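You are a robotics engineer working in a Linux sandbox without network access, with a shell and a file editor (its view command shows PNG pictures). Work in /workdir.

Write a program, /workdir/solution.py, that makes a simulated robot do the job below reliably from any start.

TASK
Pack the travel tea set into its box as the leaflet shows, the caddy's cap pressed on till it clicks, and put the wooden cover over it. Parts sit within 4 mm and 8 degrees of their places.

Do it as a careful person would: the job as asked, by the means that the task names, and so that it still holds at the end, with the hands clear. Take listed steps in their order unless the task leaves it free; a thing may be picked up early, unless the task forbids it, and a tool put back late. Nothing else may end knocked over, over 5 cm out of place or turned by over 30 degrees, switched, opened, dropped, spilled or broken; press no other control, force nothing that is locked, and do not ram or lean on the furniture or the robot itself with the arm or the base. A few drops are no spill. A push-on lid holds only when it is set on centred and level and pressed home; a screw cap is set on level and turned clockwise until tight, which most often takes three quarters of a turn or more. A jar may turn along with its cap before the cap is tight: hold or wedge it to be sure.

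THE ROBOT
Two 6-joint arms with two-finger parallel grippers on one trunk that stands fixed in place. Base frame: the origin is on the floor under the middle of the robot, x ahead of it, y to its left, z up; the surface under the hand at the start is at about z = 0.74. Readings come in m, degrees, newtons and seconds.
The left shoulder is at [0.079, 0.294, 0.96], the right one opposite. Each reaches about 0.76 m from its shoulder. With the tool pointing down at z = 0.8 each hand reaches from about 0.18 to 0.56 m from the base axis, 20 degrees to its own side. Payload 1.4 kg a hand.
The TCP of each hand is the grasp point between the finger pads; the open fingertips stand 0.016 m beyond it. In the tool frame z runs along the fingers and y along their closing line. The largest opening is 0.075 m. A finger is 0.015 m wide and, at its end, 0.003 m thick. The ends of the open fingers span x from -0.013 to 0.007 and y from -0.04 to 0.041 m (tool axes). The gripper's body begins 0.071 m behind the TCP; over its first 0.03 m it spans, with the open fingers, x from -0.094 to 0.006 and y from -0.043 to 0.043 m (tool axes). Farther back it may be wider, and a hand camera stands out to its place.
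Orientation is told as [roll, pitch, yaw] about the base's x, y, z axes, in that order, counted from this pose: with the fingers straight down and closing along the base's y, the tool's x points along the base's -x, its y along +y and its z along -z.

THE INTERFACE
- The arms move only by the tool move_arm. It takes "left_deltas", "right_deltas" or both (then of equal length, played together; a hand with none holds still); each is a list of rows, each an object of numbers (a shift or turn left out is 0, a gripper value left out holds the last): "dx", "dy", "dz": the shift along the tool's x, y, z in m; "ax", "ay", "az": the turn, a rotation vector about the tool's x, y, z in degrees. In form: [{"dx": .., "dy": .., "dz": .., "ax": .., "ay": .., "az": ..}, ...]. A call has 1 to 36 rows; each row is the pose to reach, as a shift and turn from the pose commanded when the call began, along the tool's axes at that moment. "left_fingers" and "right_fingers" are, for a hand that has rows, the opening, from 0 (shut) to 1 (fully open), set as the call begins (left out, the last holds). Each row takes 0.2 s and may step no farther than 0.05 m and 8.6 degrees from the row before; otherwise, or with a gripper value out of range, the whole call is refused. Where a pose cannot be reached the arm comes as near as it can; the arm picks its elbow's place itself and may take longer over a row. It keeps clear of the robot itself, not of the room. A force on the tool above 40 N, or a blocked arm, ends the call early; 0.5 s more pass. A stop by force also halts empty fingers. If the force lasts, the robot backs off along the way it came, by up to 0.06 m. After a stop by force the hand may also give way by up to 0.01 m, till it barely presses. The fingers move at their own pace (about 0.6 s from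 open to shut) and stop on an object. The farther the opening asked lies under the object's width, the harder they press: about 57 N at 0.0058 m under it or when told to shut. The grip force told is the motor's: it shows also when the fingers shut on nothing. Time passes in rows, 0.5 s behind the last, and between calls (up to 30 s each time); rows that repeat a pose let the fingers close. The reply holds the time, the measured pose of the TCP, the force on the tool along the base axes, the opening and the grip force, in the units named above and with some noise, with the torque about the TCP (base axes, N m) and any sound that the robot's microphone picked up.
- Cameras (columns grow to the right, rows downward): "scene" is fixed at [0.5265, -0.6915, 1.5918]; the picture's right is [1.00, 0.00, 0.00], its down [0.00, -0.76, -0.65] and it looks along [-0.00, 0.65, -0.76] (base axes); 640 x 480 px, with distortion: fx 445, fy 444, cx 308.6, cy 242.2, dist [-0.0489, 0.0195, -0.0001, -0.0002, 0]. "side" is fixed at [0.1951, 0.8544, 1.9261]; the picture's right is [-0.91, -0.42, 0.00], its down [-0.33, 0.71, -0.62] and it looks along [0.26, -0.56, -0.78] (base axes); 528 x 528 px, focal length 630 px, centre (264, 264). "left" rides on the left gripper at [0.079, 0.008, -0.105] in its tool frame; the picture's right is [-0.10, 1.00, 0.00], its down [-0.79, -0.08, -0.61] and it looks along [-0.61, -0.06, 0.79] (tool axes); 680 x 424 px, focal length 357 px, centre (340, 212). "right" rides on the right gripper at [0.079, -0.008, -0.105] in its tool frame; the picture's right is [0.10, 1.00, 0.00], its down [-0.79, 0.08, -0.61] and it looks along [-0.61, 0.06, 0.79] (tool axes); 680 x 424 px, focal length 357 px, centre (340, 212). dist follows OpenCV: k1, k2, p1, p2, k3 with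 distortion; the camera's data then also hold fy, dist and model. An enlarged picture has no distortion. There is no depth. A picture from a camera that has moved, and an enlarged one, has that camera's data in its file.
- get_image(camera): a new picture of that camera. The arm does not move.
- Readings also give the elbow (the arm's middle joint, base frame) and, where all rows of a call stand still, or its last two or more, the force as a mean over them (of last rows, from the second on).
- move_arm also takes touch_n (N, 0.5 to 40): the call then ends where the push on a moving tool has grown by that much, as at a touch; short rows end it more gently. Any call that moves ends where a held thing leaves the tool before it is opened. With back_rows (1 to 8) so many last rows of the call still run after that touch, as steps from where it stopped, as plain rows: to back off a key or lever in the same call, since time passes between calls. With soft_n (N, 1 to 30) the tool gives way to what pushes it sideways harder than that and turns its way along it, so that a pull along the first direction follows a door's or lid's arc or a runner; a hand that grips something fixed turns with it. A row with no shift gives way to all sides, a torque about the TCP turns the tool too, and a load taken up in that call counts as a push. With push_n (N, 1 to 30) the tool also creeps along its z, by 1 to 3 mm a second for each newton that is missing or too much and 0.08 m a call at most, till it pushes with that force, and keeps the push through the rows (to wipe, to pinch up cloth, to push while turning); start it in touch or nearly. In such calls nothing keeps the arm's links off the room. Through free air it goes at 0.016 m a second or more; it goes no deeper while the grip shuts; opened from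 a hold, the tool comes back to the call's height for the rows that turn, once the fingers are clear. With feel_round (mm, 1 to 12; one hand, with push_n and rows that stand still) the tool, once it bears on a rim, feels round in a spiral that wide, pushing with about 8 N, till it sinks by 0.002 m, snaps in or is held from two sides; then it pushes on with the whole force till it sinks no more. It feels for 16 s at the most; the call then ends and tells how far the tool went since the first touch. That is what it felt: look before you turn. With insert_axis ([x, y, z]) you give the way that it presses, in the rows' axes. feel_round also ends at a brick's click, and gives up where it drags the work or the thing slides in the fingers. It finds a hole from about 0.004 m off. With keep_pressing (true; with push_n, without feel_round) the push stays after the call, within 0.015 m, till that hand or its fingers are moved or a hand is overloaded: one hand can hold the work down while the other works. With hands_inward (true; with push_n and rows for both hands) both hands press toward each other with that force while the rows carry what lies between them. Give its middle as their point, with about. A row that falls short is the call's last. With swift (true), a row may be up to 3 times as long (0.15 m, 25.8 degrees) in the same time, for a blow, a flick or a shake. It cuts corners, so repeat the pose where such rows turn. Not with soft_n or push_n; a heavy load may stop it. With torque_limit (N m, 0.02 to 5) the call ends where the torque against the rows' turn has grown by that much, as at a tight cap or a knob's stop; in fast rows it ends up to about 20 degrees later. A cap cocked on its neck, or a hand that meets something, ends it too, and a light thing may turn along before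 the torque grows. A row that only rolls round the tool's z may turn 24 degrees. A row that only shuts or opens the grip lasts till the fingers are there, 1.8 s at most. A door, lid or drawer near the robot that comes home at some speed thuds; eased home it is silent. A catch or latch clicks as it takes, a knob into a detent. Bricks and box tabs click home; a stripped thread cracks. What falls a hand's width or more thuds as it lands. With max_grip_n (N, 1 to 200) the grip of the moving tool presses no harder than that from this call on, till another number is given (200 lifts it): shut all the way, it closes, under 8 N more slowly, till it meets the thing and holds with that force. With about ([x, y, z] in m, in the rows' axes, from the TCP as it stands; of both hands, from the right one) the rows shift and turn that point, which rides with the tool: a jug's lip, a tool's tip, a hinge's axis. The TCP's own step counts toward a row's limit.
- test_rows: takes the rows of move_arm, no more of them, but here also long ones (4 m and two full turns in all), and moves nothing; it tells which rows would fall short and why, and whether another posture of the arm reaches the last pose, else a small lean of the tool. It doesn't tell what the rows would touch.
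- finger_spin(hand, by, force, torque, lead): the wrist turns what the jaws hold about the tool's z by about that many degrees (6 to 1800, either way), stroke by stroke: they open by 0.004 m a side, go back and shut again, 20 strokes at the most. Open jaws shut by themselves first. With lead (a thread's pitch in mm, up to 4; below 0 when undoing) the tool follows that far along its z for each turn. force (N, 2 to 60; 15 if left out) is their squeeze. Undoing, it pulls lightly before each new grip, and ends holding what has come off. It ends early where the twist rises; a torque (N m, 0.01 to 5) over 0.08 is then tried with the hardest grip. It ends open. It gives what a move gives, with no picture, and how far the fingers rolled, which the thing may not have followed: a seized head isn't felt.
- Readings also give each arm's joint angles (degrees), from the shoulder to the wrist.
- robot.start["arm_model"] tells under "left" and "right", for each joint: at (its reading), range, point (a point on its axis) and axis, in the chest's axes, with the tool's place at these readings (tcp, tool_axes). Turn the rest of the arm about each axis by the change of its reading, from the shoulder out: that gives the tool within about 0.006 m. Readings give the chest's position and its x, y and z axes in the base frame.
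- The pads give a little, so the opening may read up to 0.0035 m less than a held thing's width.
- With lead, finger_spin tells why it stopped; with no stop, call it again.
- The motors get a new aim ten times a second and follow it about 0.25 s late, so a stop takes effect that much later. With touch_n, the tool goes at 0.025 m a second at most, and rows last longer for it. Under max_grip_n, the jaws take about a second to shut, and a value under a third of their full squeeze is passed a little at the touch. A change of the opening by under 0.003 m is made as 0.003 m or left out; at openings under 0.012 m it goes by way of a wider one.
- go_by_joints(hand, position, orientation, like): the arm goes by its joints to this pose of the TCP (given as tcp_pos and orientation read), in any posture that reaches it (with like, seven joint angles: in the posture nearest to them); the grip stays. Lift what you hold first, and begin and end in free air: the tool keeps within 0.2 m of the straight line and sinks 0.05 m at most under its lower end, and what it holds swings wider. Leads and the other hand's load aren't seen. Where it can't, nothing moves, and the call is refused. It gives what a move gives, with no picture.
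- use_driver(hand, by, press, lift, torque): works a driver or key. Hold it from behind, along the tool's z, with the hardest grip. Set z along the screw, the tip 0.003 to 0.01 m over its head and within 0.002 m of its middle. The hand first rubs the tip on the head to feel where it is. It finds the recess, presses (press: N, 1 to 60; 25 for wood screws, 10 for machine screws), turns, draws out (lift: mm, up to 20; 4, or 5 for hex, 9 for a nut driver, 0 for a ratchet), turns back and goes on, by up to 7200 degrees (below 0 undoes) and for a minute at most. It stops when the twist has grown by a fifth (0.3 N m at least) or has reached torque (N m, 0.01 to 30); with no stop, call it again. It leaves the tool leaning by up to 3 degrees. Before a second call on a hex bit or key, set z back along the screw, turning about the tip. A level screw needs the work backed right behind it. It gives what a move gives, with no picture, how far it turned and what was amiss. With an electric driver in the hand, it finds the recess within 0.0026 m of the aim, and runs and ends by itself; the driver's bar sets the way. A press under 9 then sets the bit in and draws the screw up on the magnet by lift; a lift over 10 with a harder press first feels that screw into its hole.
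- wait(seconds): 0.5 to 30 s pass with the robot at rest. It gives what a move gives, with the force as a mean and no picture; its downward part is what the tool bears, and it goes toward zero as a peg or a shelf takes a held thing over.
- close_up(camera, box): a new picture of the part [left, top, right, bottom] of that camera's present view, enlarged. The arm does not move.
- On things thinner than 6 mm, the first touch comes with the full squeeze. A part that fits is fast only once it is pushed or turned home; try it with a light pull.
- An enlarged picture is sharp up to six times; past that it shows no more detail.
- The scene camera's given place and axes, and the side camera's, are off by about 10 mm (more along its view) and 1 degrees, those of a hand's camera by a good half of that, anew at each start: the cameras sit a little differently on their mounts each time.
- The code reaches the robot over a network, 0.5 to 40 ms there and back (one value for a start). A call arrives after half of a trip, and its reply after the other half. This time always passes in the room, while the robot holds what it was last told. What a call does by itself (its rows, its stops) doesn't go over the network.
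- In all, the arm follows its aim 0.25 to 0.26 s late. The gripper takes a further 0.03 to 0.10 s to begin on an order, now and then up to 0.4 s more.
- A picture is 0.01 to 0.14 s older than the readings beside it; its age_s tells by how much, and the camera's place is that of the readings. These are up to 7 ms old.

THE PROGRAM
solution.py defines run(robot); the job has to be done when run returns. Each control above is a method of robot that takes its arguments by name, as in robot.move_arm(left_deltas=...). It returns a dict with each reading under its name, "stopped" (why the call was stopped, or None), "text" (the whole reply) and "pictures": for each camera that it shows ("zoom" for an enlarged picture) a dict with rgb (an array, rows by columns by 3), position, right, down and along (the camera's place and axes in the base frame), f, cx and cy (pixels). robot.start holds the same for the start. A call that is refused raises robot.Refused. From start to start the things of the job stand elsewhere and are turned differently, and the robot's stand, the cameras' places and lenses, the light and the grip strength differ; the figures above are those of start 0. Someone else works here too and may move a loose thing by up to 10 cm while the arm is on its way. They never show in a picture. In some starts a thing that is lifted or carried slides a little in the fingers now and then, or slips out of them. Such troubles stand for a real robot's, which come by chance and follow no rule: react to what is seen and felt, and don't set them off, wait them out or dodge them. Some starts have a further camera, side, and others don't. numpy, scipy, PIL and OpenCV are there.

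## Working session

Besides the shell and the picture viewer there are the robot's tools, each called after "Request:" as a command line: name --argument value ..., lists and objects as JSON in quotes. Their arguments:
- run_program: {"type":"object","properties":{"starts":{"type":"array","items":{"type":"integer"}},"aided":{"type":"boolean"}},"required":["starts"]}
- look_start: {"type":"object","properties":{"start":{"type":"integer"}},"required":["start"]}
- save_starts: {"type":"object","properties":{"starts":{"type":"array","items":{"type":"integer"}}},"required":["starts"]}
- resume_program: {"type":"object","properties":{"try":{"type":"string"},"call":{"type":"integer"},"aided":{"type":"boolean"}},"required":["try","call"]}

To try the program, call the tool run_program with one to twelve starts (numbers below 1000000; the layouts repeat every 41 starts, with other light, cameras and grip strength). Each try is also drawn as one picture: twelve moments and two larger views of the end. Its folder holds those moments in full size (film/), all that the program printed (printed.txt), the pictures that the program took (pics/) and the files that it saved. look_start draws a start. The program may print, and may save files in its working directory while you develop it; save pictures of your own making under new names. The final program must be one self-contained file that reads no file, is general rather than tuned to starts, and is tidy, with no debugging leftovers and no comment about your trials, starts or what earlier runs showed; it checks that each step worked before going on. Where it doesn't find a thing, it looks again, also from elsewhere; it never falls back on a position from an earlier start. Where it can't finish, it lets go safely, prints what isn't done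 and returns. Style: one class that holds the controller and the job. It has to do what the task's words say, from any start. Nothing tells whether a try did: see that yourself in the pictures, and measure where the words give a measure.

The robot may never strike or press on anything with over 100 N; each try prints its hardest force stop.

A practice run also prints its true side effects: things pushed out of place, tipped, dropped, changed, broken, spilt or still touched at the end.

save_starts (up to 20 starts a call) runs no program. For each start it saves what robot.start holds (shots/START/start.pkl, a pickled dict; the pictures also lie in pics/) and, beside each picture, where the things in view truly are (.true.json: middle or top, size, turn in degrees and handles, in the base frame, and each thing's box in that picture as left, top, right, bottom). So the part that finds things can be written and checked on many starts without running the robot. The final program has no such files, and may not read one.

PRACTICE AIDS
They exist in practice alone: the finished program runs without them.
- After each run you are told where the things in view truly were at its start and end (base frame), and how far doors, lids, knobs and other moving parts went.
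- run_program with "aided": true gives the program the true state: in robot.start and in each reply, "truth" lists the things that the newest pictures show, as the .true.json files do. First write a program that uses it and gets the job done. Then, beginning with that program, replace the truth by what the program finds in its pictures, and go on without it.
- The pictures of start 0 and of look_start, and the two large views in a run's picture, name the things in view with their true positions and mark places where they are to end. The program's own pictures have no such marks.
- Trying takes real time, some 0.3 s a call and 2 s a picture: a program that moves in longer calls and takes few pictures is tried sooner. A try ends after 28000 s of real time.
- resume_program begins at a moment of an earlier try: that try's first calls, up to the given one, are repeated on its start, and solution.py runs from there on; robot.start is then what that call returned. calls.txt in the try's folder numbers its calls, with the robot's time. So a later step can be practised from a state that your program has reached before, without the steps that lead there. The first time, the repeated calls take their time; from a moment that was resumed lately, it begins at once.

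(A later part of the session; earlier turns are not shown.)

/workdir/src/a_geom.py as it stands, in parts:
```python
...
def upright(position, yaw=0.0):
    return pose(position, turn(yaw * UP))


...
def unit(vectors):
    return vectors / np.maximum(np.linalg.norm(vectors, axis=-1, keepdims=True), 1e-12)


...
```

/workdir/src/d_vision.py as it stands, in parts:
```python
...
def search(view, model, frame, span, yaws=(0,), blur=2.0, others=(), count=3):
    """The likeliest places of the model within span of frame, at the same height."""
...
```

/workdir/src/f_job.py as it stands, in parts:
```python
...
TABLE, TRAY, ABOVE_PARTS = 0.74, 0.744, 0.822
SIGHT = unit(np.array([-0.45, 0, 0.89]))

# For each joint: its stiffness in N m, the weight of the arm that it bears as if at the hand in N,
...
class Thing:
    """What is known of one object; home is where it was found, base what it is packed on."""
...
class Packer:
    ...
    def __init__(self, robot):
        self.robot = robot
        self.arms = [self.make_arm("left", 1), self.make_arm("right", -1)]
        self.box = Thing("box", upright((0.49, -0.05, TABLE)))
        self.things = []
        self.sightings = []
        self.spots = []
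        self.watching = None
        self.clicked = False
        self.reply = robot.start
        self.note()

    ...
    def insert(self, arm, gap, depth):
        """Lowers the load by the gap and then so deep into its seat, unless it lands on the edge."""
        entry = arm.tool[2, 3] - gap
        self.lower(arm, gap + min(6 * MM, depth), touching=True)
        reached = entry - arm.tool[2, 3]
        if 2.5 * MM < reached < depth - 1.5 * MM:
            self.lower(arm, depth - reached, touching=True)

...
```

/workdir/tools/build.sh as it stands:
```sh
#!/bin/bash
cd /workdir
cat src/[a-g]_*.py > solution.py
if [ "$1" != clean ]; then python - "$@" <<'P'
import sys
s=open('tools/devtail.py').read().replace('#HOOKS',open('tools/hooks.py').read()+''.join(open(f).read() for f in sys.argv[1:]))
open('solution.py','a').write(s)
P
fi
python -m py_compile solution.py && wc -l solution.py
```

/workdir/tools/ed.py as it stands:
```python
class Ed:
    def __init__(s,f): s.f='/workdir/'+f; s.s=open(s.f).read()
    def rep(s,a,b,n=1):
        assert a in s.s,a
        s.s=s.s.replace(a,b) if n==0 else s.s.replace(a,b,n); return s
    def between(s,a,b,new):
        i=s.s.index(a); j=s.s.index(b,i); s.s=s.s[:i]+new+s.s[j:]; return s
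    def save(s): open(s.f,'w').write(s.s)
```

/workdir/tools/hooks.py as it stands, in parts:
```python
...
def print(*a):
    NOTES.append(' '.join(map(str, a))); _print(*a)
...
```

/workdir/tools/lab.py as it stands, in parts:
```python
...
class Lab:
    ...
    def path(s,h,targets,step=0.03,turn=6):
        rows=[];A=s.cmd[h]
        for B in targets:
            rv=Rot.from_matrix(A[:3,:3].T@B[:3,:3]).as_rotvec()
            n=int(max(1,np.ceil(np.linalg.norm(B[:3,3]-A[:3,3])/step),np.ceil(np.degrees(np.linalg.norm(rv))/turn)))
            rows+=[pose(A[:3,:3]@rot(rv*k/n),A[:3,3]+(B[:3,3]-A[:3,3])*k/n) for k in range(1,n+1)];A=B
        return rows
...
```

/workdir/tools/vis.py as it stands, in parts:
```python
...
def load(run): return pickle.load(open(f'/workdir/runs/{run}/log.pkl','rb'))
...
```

```bash
cd /workdir/tools; python - <<'E'
import pickle,sys,numpy as np
for run,a,b in (('031_start71',270,283),('030_start28',262,290)):
    d=pickle.load(open(f'../runs/{run}/dev.pkl','rb'))
    print(run)
    for e in d['log']:
        if e['what']=='call' and a<=e['n']<=b:
            o=e['out']; c=[(t['centre'],t['tilt'],t['yaw']) for t in (o.get('truth') or []) if t['name']=='wooden box cover']
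            print(e['n'],e['name'],round(o['t'],1),[ (h,o[h+'_tcp_pos'],o[h+'_width'],o[h+'_grip_force']) for h in ('right',)],c,o.get('heard'),(o['stopped'] or '')[:50])
E
grep -v "  miss" ../runs/030_start28/notes.txt | tail -22 | cut -c1-150
```

```text
031_start71
270 move_arm 510.4 [('right', [0.6625, -0.0781, 0.8639], 0.0292, 0.0)] [([0.682, -0.07, 0.801], 0, -93.0)] None 
[332] seated lid True [  0.9  -1.    0.1   0.3   0.8 -84.3]
[332] seated cup True [ -0.5   0.2   0.5   1.3  -2.6 -12.5]
[344] picked cover right tilt 59 w 11.4 calls 9 [-16.3   2.5   3.4   1.4   7.6   1.4]
   [347] !! move_arm ['right hand out of reach, approached as far as the arm can: row 14 (row 14: the arm would meet the other arm; short by 0.004 m a
   [349] !! move_arm ['right hand out of reach, approached as far as the arm can: row 1 (row 1: the arm would meet the other arm; short by 0.004 m and
   [351] !! move_arm ['right hand out of reach, approached as far as the arm can: row 1 (row 1: the arm would meet the other arm; short by 0.021 m and
   [353] !! move_arm ['right hand out of reach, approached as far as the arm can: row 1 (row 1: the arm would meet the other arm; short by 0.004 m and
   [355] !! move_arm ['right hand out of reach, approached as far as the arm can: row 1 (row 1: the arm would meet the other arm; short by 0.02 m and 
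   [357] !! move_arm ['right hand out of reach, approached as far as the arm can: row 1 (row 1: the arm would meet the other arm; short by 0.003 m and
   [359] !! move_arm ['right hand out of reach, approached as far as the arm can: row 1 (row 1: the arm would meet the other arm; short by 0.021 m and
   [361] !! move_arm ['right hand out of reach, approached as far as the arm can: row 1 (row 1: the arm would meet the other arm; short by 0.004 m and
   [363] !! move_arm ['right hand out of reach, approached as far as the arm can: row 1 (row 1: the arm would meet the other arm; short by 0.02 m and 
[366] placed calls 22
   [369] !! move_arm ['right hand out of reach, approached as far as the arm can: row 7 (row 7: the arm would meet the other arm; short by 0.003 m and
   [370] !! go_by_joints []
[371] seated cover False [-6.7  3.2  3.5 -0.3  1.1 -0.6]
   [372] !! move_arm ['right hand out of reach, approached as far as the arm can: row 2 (row 2: the arm would meet the other arm; short by 0.004 m and
   [373] !! go_by_joints []
Trying again, as the right arm fell short.
[382] step c
[383] seated cover True [-2.6  1.2 -0.3  0.4  0.3  0.2]
VERDICT OK jug [-1.   2.7  0. ] tilt 0 yaw 5.0Traceback (most recent call last):
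  File "<stdin>", line 8, in <module>
KeyError: 't'
```

```bash
cd /workdir/tools; python - <<'E'
import pickle,sys,numpy as np
for run in ('031_start71','030_start28'):
    d=pickle.load(open(f'../runs/{run}/dev.pkl','rb'))
    print(run)
    calls=[e for e in d['log'] if e['what']=='call']
    k=[e['n'] for e in calls if 'left the tool' in (e['out'].get('stopped') or '')][0]
    for e in calls:
        if k-6<=e['n']<=k+5:
            o=e['out']; c=[(t['centre'],t['tilt'],t['yaw']) for t in (o.get('truth') or []) if t['name']=='wooden box cover']
            print(e['n'],e['name'],o.get('t'),[ (o.get(h+'_tcp_pos'),o.get(h+'_width'),o.get(h+'_grip_force')) for h in ('right',)],c,o.get('heard'),(o.get('stopped') or '')[:50])
E
```

```text
031_start71
271 get_image None [(None, None, None)] [([0.682, -0.07, 0.801], 0, -93.0)] None 
272 move_arm 513.5 [([0.6893, -0.0664, 0.8464], 0.0292, 0.1)] [([0.682, -0.07, 0.801], 0, -93.0)] None 
273 move_arm 514.5 [([0.6888, -0.0664, 0.8458], 0.0115, 56.8)] [([0.683, -0.07, 0.801], 0, -93.0)] None 
274 move_arm 516.3 [([0.6899, -0.066, 0.8472], 0.0115, 56.7)] [([0.683, -0.07, 0.801], 0, -92.0)] None 
275 move_arm 518.2 [([0.6928, -0.0658, 0.8771], 0.0115, 57.0)] [([0.687, -0.069, 0.831], 1, -92.0)] None 
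276 get_image None [(None, None, None)] [([0.687, -0.069, 0.831], 1, -92.0)] None 
277 move_arm 520.5 [([0.7045, -0.0629, 0.9636], 0.0, 43.7)] [([0.692, -0.065, 0.801], 0, -86.0)] None stopped in row 4 (right hand): the held thing left
278 go_by_joints 521.3 [([0.7045, -0.063, 0.9637], 0.0, 43.6)] [([0.692, -0.065, 0.801], 0, -86.0)] None 
279 move_arm 523.4 [([0.6777, -0.0776, 0.979], 0.0, 43.1)] [([0.692, -0.065, 0.801], 0, -86.0)] None 
280 move_arm 528.2 [([0.6777, -0.0779, 0.9791], 0.0, 44.2)] [([0.692, -0.065, 0.801], 0, -86.0)] None 
281 move_arm 534.6 [([0.3344, -0.1376, 0.9479], 0.0, 43.5)] [([0.692, -0.065, 0.801], 0, -86.0)] None 
282 get_image None [(None, None, None)] [([0.692, -0.065, 0.801], 0, -86.0)] None 
030_start28
268 get_image None [(None, None, None)] [([0.685, -0.052, 0.801], 0, -92.0)] None 
269 move_arm 523.6 [([0.6814, -0.0509, 0.8708], 0.0278, 0.0)] [([0.685, -0.052, 0.801], 0, -92.0)] None 
270 move_arm 524.5 [([0.6815, -0.0509, 0.8709], 0.0115, 58.1)] [([0.685, -0.052, 0.801], 0, -92.0)] None 
271 move_arm 526.2 [([0.6829, -0.0496, 0.8743], 0.0114, 58.2)] [([0.686, -0.05, 0.801], 0, -92.0)] None 
272 move_arm 528.2 [([0.686, -0.0499, 0.9025], 0.0114, 57.8)] [([0.689, -0.049, 0.828], 1, -92.0)] None 
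273 get_image None [(None, None, None)] [([0.689, -0.049, 0.828], 1, -92.0)] None 
274 move_arm 530.8 [([0.6937, -0.0489, 1.0347], 0.0, 44.0)] [([0.685, -0.052, 0.801], 0, -70.0)] None stopped in row 5 (right hand): the held thing left
275 move_arm 537.0 [([0.3073, -0.4465, 0.9681], 0.0, 44.7)] [([0.685, -0.052, 0.801], 0, -70.0)] None 
276 move_arm 539.8 [([0.3072, -0.4465, 0.968], 0.0, 44.7)] [([0.685, -0.052, 0.801], 0, -70.0)] None 
277 get_image None [(None, None, None)] [([0.685, -0.052, 0.801], 0, -70.0)] None 
278 move_arm 549.8 [([0.3068, -0.4466, 0.9679], 0.0, 44.0)] [([0.685, -0.052, 0.801], 0, -70.0)] None 
279 move_arm 554.4 [([0.4871, -0.1165, 1.0149], 0.0, 44.3)] [([0.685, -0.052, 0.801], 0, -70.0)] None 
```

```bash
cd /workdir; grep -l "left the tool\|has left the fingers" runs/*/printed.txt; for s in 28 71; do echo == $s; grep "picked\|miss" runs/031_start$s/notes.txt | python -c "
import sys,re
for l in sys.stdin:
    if 'picked' in l: print(l.strip()[:110])
    else:
        g=re.search(r'grip \[(.*?)\]',l).group(1).split(); g=[float(x) for x in g]
        if max(map(abs,g))>1.8: print('     ',l.strip()[:120])
"; done; grep "picked cover" runs/03[01]_*/notes.txt | cut -c1-140
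```

```text
runs/013_start0/printed.txt
runs/022_start6/printed.txt
runs/030_start28/printed.txt
runs/031_start71/printed.txt
== 28
[57] picked bowl right tilt 21 w 62.4 calls 9 [ 0.5 -1.2 -1.3 -1.  -0.1 -0.2]
[76] picked lid left tilt 22 w 16.6 calls 9 [-0.2  0.  -1.   0.1  0.4  0. ]
[102] picked jug left tilt 33 w 54.2 calls 8 [-0.  -0.4  2.2  0.3  0.4  0.2]
[123] picked cup left tilt 14 w 48.2 calls 8 [-0.8  0.6  0.8  0.8  0.3  0.1]
[141] picked cup left tilt 14 w 48.3 calls 8 [-0.   0.1  0.9  0.2  0.7 -0.1]
[161] picked cup left tilt 13 w 47.8 calls 8 [ 0.3  0.8  1.   1.6  0.3 -0.1]
[179] picked cup left tilt 14 w 48.3 calls 8 [0.7 0.3 0.2 0.4 0.7 0. ]
[200] picked caddy right tilt 14 w 44.5 calls 9 [-0.6 -0.1 -0.4 -0.3 -0.6 -0.2]
[222] picked cap right tilt 14 w 45.0 calls 8 [ 0.   0.   0.8 -0.2  0.2  0.2]
[244] picked tongs right tilt 14 w 14.7 calls 8 [-0.3  0.7 -0.9  0.1 -0.5  0.6]
[275] picked cover right tilt 53 w 11.5 calls 9 [ 1.7  1.   0.6 -0.1 -0.6  0.4]
      [277]   miss [ 0.9 -0.3 94.   0.3 -0.1  0. ] grip [ 0.1 -2.2 -1.  -0.2  0.2 -0. ] sag [ 0.1 -0.1  0.5  0.7  0.1 -0. ]
== 71
[59] picked bowl right tilt 21 w 61.6 calls 9 [ 0.4 -0.5 -0.  -0.4  0.  -0.1]
[80] picked lid left tilt 22 w 16.6 calls 9 [-0.8  0.1 -1.1 -0.  -0.4  0.1]
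[100] picked jug left tilt 30 w 54.4 calls 8 [-1.3  1.4 -0.2  0.5  0.2  0.1]
[123] picked cup left tilt 14 w 48.2 calls 8 [-1.3  0.7 -0.4  0.5  0.5  0.1]
[141] picked cup left tilt 14 w 48.2 calls 8 [-1.2  0.6  0.7  0.2  0.3  0.2]
[161] picked cup left tilt 14 w 48.2 calls 8 [ 0.8  0.2  0.3  0.7  0.4 -0. ]
[179] picked cup left tilt 14 w 48.2 calls 8 [ 0.5  0.4 -1.3  0.3  0.7  0.2]
[198] picked caddy right tilt 14 w 44.6 calls 9 [-0.6 -0.1  0.3 -0.2 -0.4 -0.3]
[222] picked cap right tilt 13 w 44.6 calls 8 [-0.3  0.2  1.6  0.1  0.4  0.1]
[247] picked tongs right tilt 14 w 14.8 calls 8 [-0.1  0.4  0.9 -0.  -0.1 -0.3]
[276] picked cover right tilt 55 w 11.5 calls 9 [ 0.4  0.7  1.   0.3 -0.1  0.9]
[305] picked cover right tilt 60 w 11.2 calls 9 [ 0.3 -0.1  1.7 -0.1 -0.6  0.4]
runs/030_start16/notes.txt:[280] picked cover right tilt 58 w 11.4 calls 9 [-0.4 -1.   1.  -0.5  0.1  0.5]
runs/030_start17/notes.txt:[274] picked cover right tilt 55 w 11.6 calls 9 [ 1.9  0.   0.4 -0.6 -0.7 -0.3]
runs/030_start18/notes.txt:[298] picked cover right tilt 69 w 11.2 calls 9 [-0.6  1.5  1.8 -0.5 -0.9  0.9]
runs/030_start20/notes.txt:[293] picked cover right tilt 72 w 11.6 calls 9 [ 0.4 -3.2  1.1 -0.9 -0.6  0.1]
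runs/030_start21/notes.txt:[265] picked cover right tilt 56 w 11.4 calls 9 [ 0.  -2.   1.5 -0.2 -0.4  0.4]
runs/030_start22/notes.txt:[274] picked cover right tilt 50 w 11.4 calls 9 [ 0.5  1.2  1.8 -0.4 -0.7  0.1]
runs/030_start23/notes.txt:[267] picked cover left tilt 73 w 11.7 calls 9 [-0.8 -0.8  1.4 -0.6 -0.4 -0.1]
runs/030_start24/notes.txt:[268] picked cover right tilt 50 w 11.5 calls 9 [ 1.6  0.1  0.4 -0.1 -0.7  0.4]
runs/030_start25/notes.txt:[275] picked cover right tilt 53 w 11.5 calls 9 [ 0.5  0.6  1.4 -0.2 -0.5  0.5]
runs/030_start26/notes.txt:[286] picked cover left tilt 52 w 11.3 calls 9 [ 1.1 -2.9  1.5 -0.2 -0.8  0.4]
runs/030_start28/notes.txt:[273] picked cover right tilt 53 w 11.4 calls 9 [ 0.9 -0.1  0.7 -0.3 -0.3  0.2]
runs/030_start28/notes.txt:[297] picked cover right tilt 56 w 11.5 calls 8 [ 6.  -2.  -0.6 -0.4 -2.   0.3]
runs/030_start28/notes.txt:[344] picked cover right tilt 59 w 11.4 calls 9 [-16.3   2.5   3.4   1.4   7.6   1.4]
runs/030_start29/notes.txt:[280] picked cover right tilt 56 w 11.6 calls 9 [ 0.8  0.1  1.1  0.3 -0.5  1.2]
runs/031_start28/notes.txt:[275] picked cover right tilt 53 w 11.5 calls 9 [ 1.7  1.   0.6 -0.1 -0.6  0.4]
runs/031_start42/notes.txt:[273] picked cover right tilt 58 w 11.4 calls 9 [ 0.6 -0.6  1.3 -0.4 -0.6  0.4]
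runs/031_start43/notes.txt:[268] picked cover right tilt 69 w 11.3 calls 9 [ 1.  -1.   0.2 -0.5  0.   0.1]
runs/031_start45/notes.txt:[266] picked cover right tilt 61 w 11.4 calls 9 [ 1.   0.3  1.  -0.4 -0.6  0.3]
runs/031_start48/notes.txt:[277] picked cover right tilt 61 w 11.3 calls 9 [-1.4  1.5  2.4 -0.4 -0.4 -0. ]
runs/031_start50/notes.txt:[283] picked cover right tilt 58 w 11.5 calls 9 [ 0.6  0.8  0.9  0.1 -0.3  1. ]
runs/031_start56/notes.txt:[287] picked cover right tilt 50 w 11.4 calls 9 [ 3.7  1.6 -0.5  0.1 -1.   0.7]
runs/031_start71/notes.txt:[276] picked cover right tilt 55 w 11.5 calls 9 [ 0.4  0.7  1.   0.3 -0.1  0.9]
runs/031_start71/notes.txt:[305] picked cover right tilt 60 w 11.2 calls 9 [ 0.3 -0.1  1.7 -0.1 -0.6  0.4]
runs/031_start74/notes.txt:[268] picked cover right tilt 72 w 11.5 calls 9 [-0.3 -0.6  0.8  0.4 -0.5  0.4]
runs/031_start75/notes.txt:[284] picked cover right tilt 53 w 11.5 calls 9 [ 1.7  0.2  0.2 -0.3 -0.3  0.3]
runs/031_start76/notes.txt:[307] picked cover right tilt 72 w 11.0 calls 9 [-28.6  -0.1   4.6   0.1  14.5  -0.5]
runs/031_start79/notes.txt:[267] picked cover right tilt 61 w 11.6 calls 9 [-0.1  0.5  2.1 -0.3 -0.8  0.7]
```

```bash
cd /workdir; for r in 013_start0 022_start6; do echo == $r; grep -B6 -A4 "left the tool\|has left the fingers" runs/$r/printed.txt | cut -c1-170 | head -30; done; grep -v "  miss" runs/030_start28/notes.txt | sed -n '/picked cover/,$p' | head -32 | cut -c1-150
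```

```text
== 013_start0
[327] picked tongs right tilt 14 w 14.4 calls 8 [-0.3 -0.2  2.6  1.5  2.  -0.8]
[328] placed calls 1
Trying again, as the right arm fell short.
Trying again, as the right arm fell short.
[336] step tongs
[344] picked tongs right tilt 26 w 14.4 calls 8 [ 0.   1.2  2.2 -0.7  1.3 -0.5]
   [345] !! stopped in row 9 (right hand): the held thing left the tool; the commanded pose is now the measured one ['stopped in row 9 (right hand): the held thing left t
[345] placed calls 1
real 306 cpu 21 sim 605.3 calls 345
Traceback (most recent call last):
--
                ~~~~~~~~~~~~~^^^^^^^^^^^^^^^^^^^^
  File "solution.py", line 788, in drive
    self.send(arm, commands + commands[-1:], opening)
    ~~~~~~~~~^^^^^^^^^^^^^^^^^^^^^^^^^^^^^^^^^^^^^^^^
  File "solution.py", line 775, in send
    raise Trouble(f"the {arm.hand} arm stopped: {self.reply['stopped']}")
<run_path>.Trouble: the right arm stopped: stopped in row 9 (right hand): the held thing left the tool; the commanded pose is now the measured one
== 022_start6
Trying again, as the jug doesn't go into its place.
  (at call 131)
   [171] !! stopped in row 6 (left hand): the held thing left the tool; the commanded pose is now the measured one ['stopped in row 6 (left hand): the held thing left the
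Trying again, as the left arm stopped: stopped in row 6 (left hand): the held thing left the tool; the commanded pose is now the measured one.
  (at call 171)
Trying again, as the cup isn't where it was.
  (at call 176)
Trying again, as the cup isn't where it was.
  (at call 185)
   [255] !! stopped in row 10 (left hand): the held thing left the tool; the commanded pose is now the measured one ['stopped in row 10 (left hand): the held thing left t
Trying again, as the left arm stopped: stopped in row 10 (left hand): the held thing left the tool; the commanded pose is now the measured one.
  (at call 255)
Trying again, as the cup isn't where it was.
  (at call 260)
Trying again, as no cup is to be seen.
[273] picked cover right tilt 53 w 11.4 calls 9 [ 0.9 -0.1  0.7 -0.3 -0.3  0.2]
   [274] !! move_arm ['stopped in row 5 (right hand): the held thing left the tool; the commanded pose is now the measured one']
[274] placed calls 1
Trying again, as the right arm stopped: stopped in row 5 (right hand): the held thing left the tool; the commanded pose is now the measured one.
[277] step cover
[284] seated tongs False [-3.2  1.   5.7 -2.7  8.  -1.6]
[286] seated tongs True [-1.5  0.7 -0.2  0.1 -0.7 -0.3]
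[286] seated cap True [ 0.4 -0.7  0.  -1.8  0.3 -0.6]
[286] seated jug True [-0.2  1.3 -0.1 -0.9 -0.4  4.4]
[286] seated lid True [  0.7  -1.1  -0.2   0.6   0.5 -84.3]
[286] seated cup True [ -0.5   0.1   0.4   1.2  -2.4 -12.5]
[297] picked cover right tilt 56 w 11.5 calls 8 [ 6.  -2.  -0.6 -0.4 -2.   0.3]
   [300] !! move_arm ['right hand out of reach, approached as far as the arm can: row 14 (row 14: the arm would meet the other arm; short by 0.006 m a
   [302] !! move_arm ['right hand out of reach, approached as far as the arm can: row 1 (row 1: the arm would meet the other arm; short by 0.003 m and
   [304] !! move_arm ['right hand out of reach, approached as far as the arm can: row 1 (row 1: the arm would meet the other arm; short by 0.037 m and
   [306] !! move_arm ['right hand out of reach, approached as far as the arm can: row 5 (row 5: the arm would meet the other arm; short by 0.005 m and
   [308] !! move_arm ['right hand out of reach, approached as far as the arm can: row 1 (row 1: the arm would meet the other arm; short by 0.035 m and
   [310] !! move_arm ['right hand out of reach, approached as far as the arm can: row 1 (row 1: the arm would meet the other arm; short by 0.004 m and
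   [312] !! move_arm ['right hand out of reach, approached as far as the arm can: row 1 (row 1: the arm would meet the other arm; short by 0.032 m and
   [314] !! move_arm ['right hand out of reach, approached as far as the arm can: row 4 (row 4: the arm would meet the other arm; short by 0.006 m and
   [316] !! move_arm ['right hand out of reach, approached as far as the arm can: row 1 (row 1: the arm would meet the other arm; short by 0.03 m and 
[316] placed calls 19
Trying again, as the right arm fell short.
   [317] !! move_arm ['right hand out of reach, approached as far as the arm can: row 1 (row 1: the arm would meet the other arm; short by 0.006 m and
   [320] !! go_by_joints []
[326] step cover
[330] seated tongs False [-2.5  0.3  4.1 -3.   8.1 -1.6]
[332] seated tongs True [-1.8  0.2  0.1 -0.8 -0.4 -0.9]
[332] seated cap True [ 0.6 -2.9  0.   0.6  1.2 -0.5]
[332] seated jug True [-0.1  1.2 -0.1 -0.7 -0.5  4.4]
[332] seated lid True [  0.9  -1.    0.1   0.3   0.8 -84.3]
[332] seated cup True [ -0.5   0.2   0.5   1.3  -2.6 -12.5]
```

```bash
cd /workdir; ls runs/031_start71 runs/031_start71/film; sed -n 270,280p runs/031_start71/calls.txt | cut -c1-400; ls runs/031_start71/pics | tail -40 | head -20
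```

```text
runs/031_start71:
calls.txt
dev.pkl
film
film.png
notes.txt
pics
printed.txt
solution.py

runs/031_start71/film:
00_0s.png
01_24s.png
02_48s.png
03_85s.png
04_120s.png
05_162s.png
06_205s.png
07_260s.png
08_328s.png
09_431s.png
10_535s.png
11_628s.png
270 510.4 s move_arm
271 510.5 s get_image
272 513.5 s move_arm
273 514.5 s move_arm
274 516.3 s move_arm
275 518.2 s move_arm
276 518.3 s get_image
277 520.5 s move_arm
278 521.3 s go_by_joints
279 523.4 s move_arm
280 528.2 s move_arm
307_zoom.json
307_zoom.png
310_right.json
310_right.png
312_right.json
312_right.png
317_right.json
317_right.png
324_right.json
324_right.png
326_right.json
326_right.png
329_left.json
329_left.png
330_left.json
330_left.png
332_left.json
332_left.png
334_left.json
334_left.png
```

```bash
cd /workdir; cat > solution.py <<'E'
import numpy as np
from scipy.spatial.transform import Rotation
def run(robot):
    r = robot.wait(seconds=0.5)
    def up(r):
        R = Rotation.from_euler("xyz", r['right_orientation'], degrees=True).as_matrix() * [-1, 1, -1]
        return R[2]
    def show(tag, r):
        c = [(t['centre'], t['tilt'], t['yaw']) for t in (r.get('truth') or []) if t['name'] == 'wooden box cover']
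        print(tag, r['t'], r['right_tcp_pos'], r['right_width'], r['right_grip_force'], c, (r['stopped'] or '')[:60])
    show('start', r)
    def rows(hs, u): return [dict(dx=float(h * u[0]), dy=float(h * u[1]), dz=float(h * u[2])) for h in hs]
    for k in range(2):
        r = robot.move_arm(right_deltas=rows([-0.012, 0.012, -0.012, 0.012, -0.012, 0.012, 0, 0], up(r))); show('bounce', r)
        if r['stopped']: return
    for k in range(10):
        r = robot.move_arm(right_deltas=rows([0.003, 0.006, 0.009, 0.012], up(r))); show('slow', r)
        if r['stopped']: return
    for k in range(3):
        r = robot.move_arm(right_deltas=rows([-0.045, 0, -0.045, 0, -0.045, 0, 0], up(r))); show('shake', r)
        if r['stopped']: return
E
```

```text
(no output)
```

Request:
resume_program --try "031_start71" --call 276 --aided true

```text
start 71: the program ran to its end; ended at 521 s after 2 calls; force stops 0; side effects: none; picture: runs/032_start71/film.png
truly, at the start (base frame, m): tea set box middle [0.459, -0.072, 0.756], turned -92.0 degrees; green brewing bowl middle [0.506, -0.455, 0.769], turned 0.0 degrees; green bowl lid middle [0.5, 0.246, 0.758], turned 3.0 degrees; brown sharing jug middle [0.491, 0.338, 0.775], turned -87.0 degrees; green china cup middle [0.501, 0.154, 0.76], turned 3.0 degrees; green china cup middle [0.401, 0.331, 0.76], turned 3.0 degrees; green china cup middle [0.404, 0.241, 0.76], turned 3.0 degrees; green china cup middle [0.411, 0.152, 0.76], turned 3.0 degrees; red tea caddy middle [0.5, -0.273, 0.774], turned 0.0 degrees; bamboo cup tongs middle [0.415, -0.365, 0.752], turned -86.0 degrees; wooden box cover middle [0.682, -0.07, 0.801], turned -93.0 degrees; gold caddy cap middle [0.502, -0.36, 0.752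], turned 0.0 degrees; cream tea tray middle [0.464, 0.244, 0.747], turned -87.0 degrees; cream tea tray middle [0.47, -0.365, 0.747], turned -90.0 degrees
truly, at the end (base frame, m): tea set box middle [0.459, -0.072, 0.756], turned -92.0 degrees; green brewing bowl middle [0.501, 0.004, 0.777], turned 47.0 degrees; green bowl lid middle [0.502, 0.004, 0.81], turned -24.0 degrees; brown sharing jug middle [0.497, -0.074, 0.783], turned -92.0 degrees; green china cup middle [0.421, 0.01, 0.778], turned -10.0 degrees; green china cup middle [0.42, 0.01, 0.798], turned -34.0 degrees; green china cup middle [0.421, 0.01, 0.788], turned -22.0 degrees; green china cup middle [0.42, 0.01, 0.768], turned -10.0 degrees; red tea caddy middle [0.495, -0.157, 0.782], turned 14.0 degrees; bamboo cup tongs middle [0.412, -0.106, 0.774], turned -92.0 degrees; wooden box cover middle [0.693, -0.067, 0.801], turned -89.0 degrees; gold caddy cap middle [0.495, -0.157, 0.811], turned 26.0 degrees; cream tea tray middle [0.464, 0.244, 0.747], turned -87.0 degrees; leaflet middle [0.817, 0.298, 0.873], turned -91.0 degrees; cream tea tray middle [0.47, -0.365, 0.747], turned -90.0 degrees
start 519.3 [0.6926, -0.0658, 0.8774] 0.0115 57.6 [([0.687, -0.069, 0.831], 1, -92.0)] 
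bounce 521.1 [0.7025, -0.0637, 0.9177] 0.0 43.9 [([0.693, -0.067, 0.801], 0, -89.0)] stopped in row 5 (right hand): the held thing left the tool;
```

```bash
cd /workdir; grep -n "" runs/031_start45/calls.txt | sed -n 262,270p; grep "picked cover" runs/031_start45/notes.txt; sed -i 's/rows(\[-0.012, 0.012, -0.012, 0.012, -0.012, 0.012, 0, 0\]/rows([-0.012, 0.012, -0.012, 0.012, -0.012, 0.012, 0, 0]/' solution.py
```

```text
262:262 476.1 s move_arm
263:263 477.1 s move_arm
264:264 478.8 s move_arm
265:265 480.7 s move_arm
266:266 480.7 s get_image
267:267 486.5 s move_arm
268:268 486.5 s close_up
269:269 493.9 s move_arm
270:270 493.9 s close_up
[266] picked cover right tilt 61 w 11.4 calls 9 [ 1.   0.3  1.  -0.4 -0.6  0.3]
```

Request:
resume_program --try "031_start45" --call 266 --aided true

```text
start 45: the program ran to its end; ended at 505 s after 16 calls; force stops 0; side effects: set cover is still touched; picture: runs/033_start45/film.png
truly, at the start (base frame, m): tea set box middle [0.467, -0.051, 0.756], turned -93.0 degrees; green brewing bowl middle [0.506, -0.455, 0.769], turned 0.0 degrees; green bowl lid middle [0.506, 0.256, 0.758], turned 5.0 degrees; brown sharing jug middle [0.494, 0.347, 0.775], turned -85.0 degrees; green china cup middle [0.51, 0.164, 0.76], turned 5.0 degrees; green china cup middle [0.404, 0.337, 0.76], turned 5.0 degrees; green china cup middle [0.41, 0.248, 0.76], turned 5.0 degrees; green china cup middle [0.42, 0.158, 0.76], turned 5.0 degrees; red tea caddy middle [0.5, -0.273, 0.774], turned 0.0 degrees; bamboo cup tongs middle [0.415, -0.365, 0.752], turned -86.0 degrees; wooden box cover middle [0.703, -0.062, 0.801], turned -95.0 degrees; gold caddy cap middle [0.502, -0.36, 0.752], turned 0.0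 degrees; cream tea tray middle [0.47, 0.253, 0.747], turned -85.0 degrees; cream tea tray middle [0.47, -0.365, 0.747], turned -90.0 degrees; striped towel middle [0.484, -0.631, 0.755], its own corners [[0.614, -0.596, 0.741], [0.363, -0.529, 0.741], [0.366, -0.736, 0.741], [0.618, -0.723, 0.744]], 34% lying open
truly, at the end (base frame, m): tea set box middle [0.467, -0.051, 0.756], turned -93.0 degrees; green brewing bowl middle [0.513, 0.027, 0.777], turned 46.0 degrees; green bowl lid middle [0.512, 0.026, 0.81], turned -28.0 degrees; brown sharing jug middle [0.507, -0.053, 0.783], turned -93.0 degrees; green china cup middle [0.429, 0.034, 0.778], turned -12.0 degrees; green china cup middle [0.429, 0.034, 0.798], turned -32.0 degrees; green china cup middle [0.429, 0.034, 0.788], turned -20.0 degrees; green china cup middle [0.429, 0.034, 0.768], turned -8.0 degrees; red tea caddy middle [0.502, -0.136, 0.782], turned 10.0 degrees; bamboo cup tongs middle [0.42, -0.084, 0.774], turned -93.0 degrees; wooden box cover middle [0.698, -0.062, 0.945], turned -95.0 degrees; gold caddy cap middle [0.502, -0.136, 0.811], turned 29.0 degrees; cream tea tray middle [0.47, 0.253, 0.747], turned -85.0 degrees; leaflet middle [0.805, 0.31, 0.873], turned -90.0 degrees
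start 481.8 [0.7132, -0.0535, 0.8789] 0.0114 56.6 [([0.708, -0.059, 0.831], 1, -95.0)] 
bounce 483.9 [0.7142, -0.0531, 0.8918] 0.0114 56.1 [([0.71, -0.059, 0.844], 2, -95.0)] 
bounce 486.0 [0.7133, -0.0525, 0.8895] 0.0114 55.8 [([0.709, -0.059, 0.842], 1, -95.0)] 
slow 487.3 [0.713, -0.0526, 0.8909] 0.0114 55.5 [([0.709, -0.059, 0.843], 1, -95.0)] 
slow 488.6 [0.7114, -0.054, 0.9012] 0.0114 56.3 [([0.706, -0.06, 0.854], 1, -95.0)] 
slow 489.9 [0.7106, -0.0545, 0.9135] 0.0114 56.0 [([0.705, -0.06, 0.866], 1, -95.0)] 
slow 491.3 [0.7096, -0.0552, 0.924] 0.0114 55.9 [([0.704, -0.06, 0.876], 1, -95.0)] 
slow 492.6 [0.7085, -0.0552, 0.9366] 0.0114 56.2 [([0.703, -0.061, 0.889], 1, -95.0)] 
slow 493.9 [0.7077, -0.0559, 0.9477] 0.0114 56.2 [([0.702, -0.061, 0.9], 1, -95.0)] 
slow 495.2 [0.7075, -0.0559, 0.9595] 0.0114 56.0 [([0.702, -0.061, 0.912], 1, -95.0)] 
slow 496.5 [0.7068, -0.0557, 0.9743] 0.0114 56.1 [([0.702, -0.061, 0.926], 1, -95.0)] 
slow 497.9 [0.7057, -0.0555, 0.9844] 0.0114 55.6 [([0.701, -0.061, 0.937], 1, -95.0)] 
slow 499.2 [0.7056, -0.0574, 0.9954] 0.0114 56.2 [([0.7, -0.062, 0.947], 1, -95.0)] 
shake 501.2 [0.7058, -0.0575, 0.9982] 0.0114 56.0 [([0.7, -0.062, 0.95], 1, -95.0)] 
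shake 503.2 [0.705, -0.0579, 0.9934] 0.0114 55.9 [([0.699, -0.062, 0.945], 0, -95.0)] 
shake 505.1 [0.7031, -0.0555, 0.9925] 0.0114 55.8 [([0.698, -0.062, 0.945], 0, -95.0)]
```

```bash
cd /workdir; tools/build.sh >/dev/null; cd tools; python - <<'E'
import pickle,sys,numpy as np
for run in ('022_start6',):
    d=pickle.load(open(f'../runs/{run}/dev.pkl','rb'))
    calls=[e for e in d['log'] if e['what']=='call']
    for k in [e['n'] for e in calls if 'left the tool' in (e['out'].get('stopped') or '')]:
      print('--')
      for e in calls:
        if k-5<=e['n']<=k+1 and e['name']=='move_arm':
            o=e['out']; c=[(t['centre'],t['tilt']) for t in (o.get('truth') or []) if t['name']=='green china cup']
            print(e['n'],o.get('t'),[ (o.get(h+'_tcp_pos'),o.get(h+'_width')) for h in ('left',)],c,o.get('heard'))
E
grep "picked\|Trying" ../runs/022_start6/notes.txt 2>/dev/null| cut -c1-130 | head -20
```

```text
--
167 378.3 [([0.4987, 0.2021, 0.7825], 0.0683)] [([0.502, 0.203, 0.76], 0), ([0.412, 0.385, 0.76], 0), ([0.41, 0.295, 0.76], 0), ([0.412, 0.205, 0.76], 0)] None
168 380.5 [([0.4976, 0.2022, 0.7807], 0.0486)] [([0.502, 0.203, 0.76], 0), ([0.412, 0.385, 0.76], 0), ([0.41, 0.295, 0.76], 0), ([0.412, 0.205, 0.76], 0)] None
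169 382.4 [([0.4977, 0.2031, 0.7996], 0.0486)] [([0.501, 0.203, 0.778], 1), ([0.412, 0.385, 0.76], 0), ([0.41, 0.295, 0.76], 0), ([0.412, 0.205, 0.76], 0)] None
171 384.7 [([0.4936, 0.1952, 0.8344], 0.0368)] [([0.503, 0.201, 0.76], 0), ([0.412, 0.385, 0.76], 0), ([0.41, 0.295, 0.76], 0), ([0.412, 0.205, 0.76], 0)] None
172 386.9 [([0.4942, 0.196, 0.8729], 0.0)] [([0.503, 0.201, 0.76], 0), ([0.412, 0.385, 0.76], 0), ([0.41, 0.295, 0.76], 0), ([0.412, 0.205, 0.76], 0)] None
--
251 530.8 [([0.4072, 0.3858, 0.7813], 0.0678)] [([0.416, 0.071, 0.778], 0), ([0.412, 0.385, 0.76], 0), ([0.417, 0.071, 0.788], 0), ([0.417, 0.072, 0.768], 0)] None
252 532.9 [([0.4071, 0.3851, 0.7805], 0.0483)] [([0.416, 0.071, 0.778], 0), ([0.412, 0.384, 0.76], 0), ([0.417, 0.071, 0.788], 0), ([0.417, 0.072, 0.768], 0)] None
253 534.9 [([0.4057, 0.3845, 0.7992], 0.0483)] [([0.416, 0.071, 0.778], 0), ([0.41, 0.384, 0.778], 0), ([0.417, 0.071, 0.788], 0), ([0.417, 0.072, 0.768], 0)] None
255 538.9 [([0.4092, 0.2884, 0.8377], 0.0214)] [([0.416, 0.071, 0.778], 0), ([0.41, 0.368, 0.764], 74), ([0.417, 0.071, 0.788], 0), ([0.417, 0.072, 0.768], 0)] None
256 541.1 [([0.4087, 0.2877, 0.8728], 0.0)] [([0.416, 0.071, 0.778], 0), ([0.41, 0.368, 0.764], 74), ([0.417, 0.071, 0.788], 0), ([0.417, 0.072, 0.768], 0)] None
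[57] picked bowl right tilt 25 w 62.2 calls 9 [ 0.9 -1.1 -0.9 -0.7  0.3  0.1]
[76] picked lid left tilt 13 w 17.1 calls 9 [ 0.1  0.1  0.9  0.2 -1.  -0. ]
[98] picked jug left tilt 22 w 55.2 calls 8 [0.8 0.2 2.5 1.2 0.4 0.1]
Trying again, as the jug doesn't go into its place.
[149] picked jug left tilt 22 w 55.4 calls 8 [ 1.2 -2.5  0.7 -0.1  0.8  0.1]
[170] picked cup left tilt 14 w 48.6 calls 8 [ 0.4  0.5  0.8  1.2  0.1 -0.1]
Trying again, as the left arm stopped: stopped in row 6 (left hand): the held thing left the tool; the commanded pose is now the m
Trying again, as the cup isn't where it was.
Trying again, as the cup isn't where it was.
[198] picked cup left tilt 13 w 48.6 calls 8 [0.1 0.  0.1 0.7 0.6 0.1]
[216] picked cup left tilt 14 w 48.8 calls 8 [-0.9  0.4 -0.6  0.9  0.9  0.1]
[234] picked cup left tilt 14 w 49.0 calls 8 [0.5 0.5 1.1 1.2 0.8 0.1]
[254] picked cup left tilt 14 w 48.3 calls 8 [0.1 0.5 0.7 0.7 1.1 0.2]
Trying again, as the left arm stopped: stopped in row 10 (left hand): the held thing left the tool; the commanded pose is now the 
Trying again, as the cup isn't where it was.
Trying again, as no cup is to be seen.
Trying again, as no cup is to be seen.
```

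```bash
cd /workdir; for r in 022_start6 025_start6; do grep -A4 "^GRASPS" runs/$r/solution.py | cut -c1-150; grep -n "max_grip\|set_fingers(arm, " runs/$r/solution.py | cut -c1-140; done; cat runs/023_start6/printed.txt | head -30 | cut -c1-170; echo ...; cat runs/024_start6/printed.txt | head -30 | cut -c1-170; head -c 1500 runs/023_start6/calls.txt | head -3; wc -l runs/02[34]_start6/calls.txt
```

```text
GRASPS = {kind: Record(height=height * MM, width=width * MM, bite=bite * MM, opening=opening * MM, force=force)
          for kind, (height, width, bite, opening, force) in dict(
              bowl=(49, 64, 13, 75, 25), lid=(25, 18, 8, 40, 25), jug=(61, 56, 14, 75, 25), cup=(31, 50, 9, 68, 20),
              caddy=(39, 46, 13, 64, 30), cap=(11, 46, 6, 62, 40), tongs=(15, 16, 11, 36, 200),
              cover=(BAR_HEIGHT, 12, 16, 29, 200)).items()}
845:        self.send(arm, [arm.command], opening, max_grip_n=force)
1190:        self.set_fingers(arm, 0, grasp.force)
1317:        self.set_fingers(arm, GRASPS[thing.kind].width + RELEASE)
GRASPS = {kind: Record(height=height * MM, width=width * MM, bite=bite * MM, opening=opening * MM)
          for kind, (height, width, bite, opening) in dict(
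              bowl=(49, 64, 17, 75), lid=(25, 18, 9, 40), jug=(61, 56, 18, 75), cup=(31, 50, 12, 68),
              caddy=(39, 46, 13, 64), cap=(11, 46, 6, 62), tongs=(15, 16, 11, 36),
              cover=(BAR_HEIGHT, 12, 16, 29)).items()}
1209:        self.set_fingers(arm, 0)
1336:        self.set_fingers(arm, GRASPS[thing.kind].width + RELEASE)
0 15 200 (array([ 0.5,  0. , -0.6,  0.4, -0.1,  0. ]), 0, 0.0478) (array([-0.4,  0.1,  0.3, -0.1,  0.1,  0. ]), 1, 0.0478) 57.6
1 15 200 TROUBLE the cup isn't where it was 183
[([0.502, 0.204, 0.76], 0), ([0.412, 0.385, 0.76], 0), ([0.41, 0.295, 0.76], 0), ([0.443, 0.245, 0.76], 0)]
2 15 200 (array([ 0.2, -0.1, -0.3,  0.2, -0.1,  0. ]), 1, 0.0477) (array([-0.2,  0.1,  0.2, -0.2,  0.1, -0. ]), 0, 0.0477) 58.1
3 15 200 (array([ 0.1, -0. ,  0. , -0.2, -0.2,  0. ]), 0, 0.0477) (array([-0. ,  0. , -0.1,  0.2,  0.2, -0. ]), 0, 0.0477) 57.6
4 15 200 (array([ 0.9, -0.2, -1. ,  0.3, -0.2, -0. ]), 1, 0.0478) (array([-0.4,  0.3,  0.3,  0.4,  0.2, -0. ]), 1, 0.0478) 57.6
5 9 200 (array([ 0.2,  0.1, -0.3,  0.4, -0.2,  0. ]), 1, 0.0485) (array([-0.1, -0. ,  0. , -0.2,  0.1, -0. ]), 0, 0.0485) 57.6
6 9 200 (array([ 0.3, -0. , -0.3,  0.5, -0.4,  0. ]), 0, 0.048) (array([-0.2,  0. ,  0.2, -0.4,  0.2, -0. ]), 0, 0.048) 58.1
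7 9 200 (array([ 0.1, -0. ,  0.1, -0.1, -0.3,  0. ]), 1, 0.0478) (array([-0.1, -0.1, -0.1,  0. ,  0.3, -0. ]), 0, 0.0478) 58.1
8 15 20 (array([ 0.6, -0.2, -0.5,  0. , -0. ,  0. ]), 0, 0.0477) (array([-0.2,  0.2,  0.2,  0.4, -0.1, -0. ]), 0, 0.0477) 17.1
9 15 20 (array([ 0.1, -0. , -0.1,  0.1, -0.1,  0. ]), 0, 0.0482) (array([-0.1,  0. ,  0.1, -0.1,  0. , -0. ]), 0, 0.0482) 16.9
10 15 20 (array([ 0.2, -0.1, -0.3,  0.1,  0. ,  0. ]), 0, 0.0478) (array([-0.1,  0.1,  0.1, -0.1, -0. ,  0. ]), 0, 0.0478) 16.3
VERDICT FAIL cup [ 83. 134.  -8.] tilt 0 yaw 0; cup [ -2. 316. -18.] tilt 0 yaw 0; cup [ -7. 225. -28.] tilt 0 yaw 0; cup [ 27. 174. -38.] tilt 0 yaw 0; caddy [  -5. -121
real 545 cpu 39 sim 690.5 calls 345
...
0 9 20 (array([ 0.9, -0.5, -0.8, -0.4, -0.2,  0. ]), 0, 0.0485) 15.9
1 9 20 TROUBLE the cup isn't where it was 180
[([0.501, 0.205, 0.76], 0), ([0.412, 0.385, 0.76], 0), ([0.41, 0.295, 0.76], 0), ([0.443, 0.245, 0.76], 0)]
2 9 20 (array([ 0.1, -0. , -0.1,  0.1, -0.1,  0. ]), 0, 0.0483) 16.7
3 9 20 (array([ 0.1,  1.6, -1.5,  2.2,  0.5, -0. ]), 4, 0.0482) 16.4
4 9 20 (array([ 0.9,  1.6, -1.9,  3.3, -1. , -0. ]), 4, 0.0482) 16.8
5 9 20 (array([ 1.9,  2.6, -1.1,  5.4, -2.2, -0. ]), 5, 0.048) 16.6
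6 12 200 (array([ 0.2, -0.1, -0.2,  0.1, -0.1, -0. ]), 0, 0.0478) 57.7
7 12 200 (array([ 0.5, -0.2, -0.3, -0.8, -0.3, -0. ]), 2, 0.0478) 57.8
8 12 200 (array([ 1. , -0.7, -0.9, -0.5, -0.2,  0. ]), 1, 0.0478) 57.3
9 12 200 (array([ 1.5, -0.6,  0.3, -0.8, -2.5, -0. ]), 2, 0.0478) 58.3
10 12 200 (array([ 0.2, -0.3, -0.6, -0. , -0. , -0. ]), 1, 0.0478) 57.8
11 12 200 (array([ 0.4,  0.2, -0.8, -0. , -0.1,  0. ]), 1, 0.0478) 58.4
VERDICT FAIL cup [ 84. 135.  -8.] tilt 0 yaw 0; cup [ -3. 316. -18.] tilt 0 yaw 0; cup [ -6. 225. -28.] tilt 0 yaw 0; cup [ 27. 174. -38.] tilt 0 yaw 0; caddy [  -5. -121
real 600 cpu 39 sim 739.3 calls 346
1 4.6 s move_arm
2 9.7 s move_arm
3 14.7 s move_arm
  346 runs/023_start6/calls.txt
  347 runs/024_start6/calls.txt
  693 total
```

```bash
cd /workdir; cat > /tmp/e.py <<'E'
import sys
sys.path.insert(0,'tools')
from ed import Ed
e=Ed('src/f_job.py')
e.rep("""        self.box = Thing("box", upright((0.49, -0.05, TABLE)))
""","""        self.box = Thing("box", upright(IN_FRONT))
""")
e.rep("""SIGHT = unit(np.array([-0.45, 0, 0.89]))
""","""IN_FRONT = (0.49, -0.05, TABLE)  # where the search for the box begins
SIGHT = unit(np.array([-0.45, 0, 0.89]))  # the way past the fingertips that a hand's camera is aimed along
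""")
e.save()
E
python /tmp/e.py; tools/build.sh clean; grep -c "truth\|pickle\|open(" solution.py; cp solution.py /tmp/clean_034.py; cp -r src src_034
```

```text
1667 solution.py
0
```

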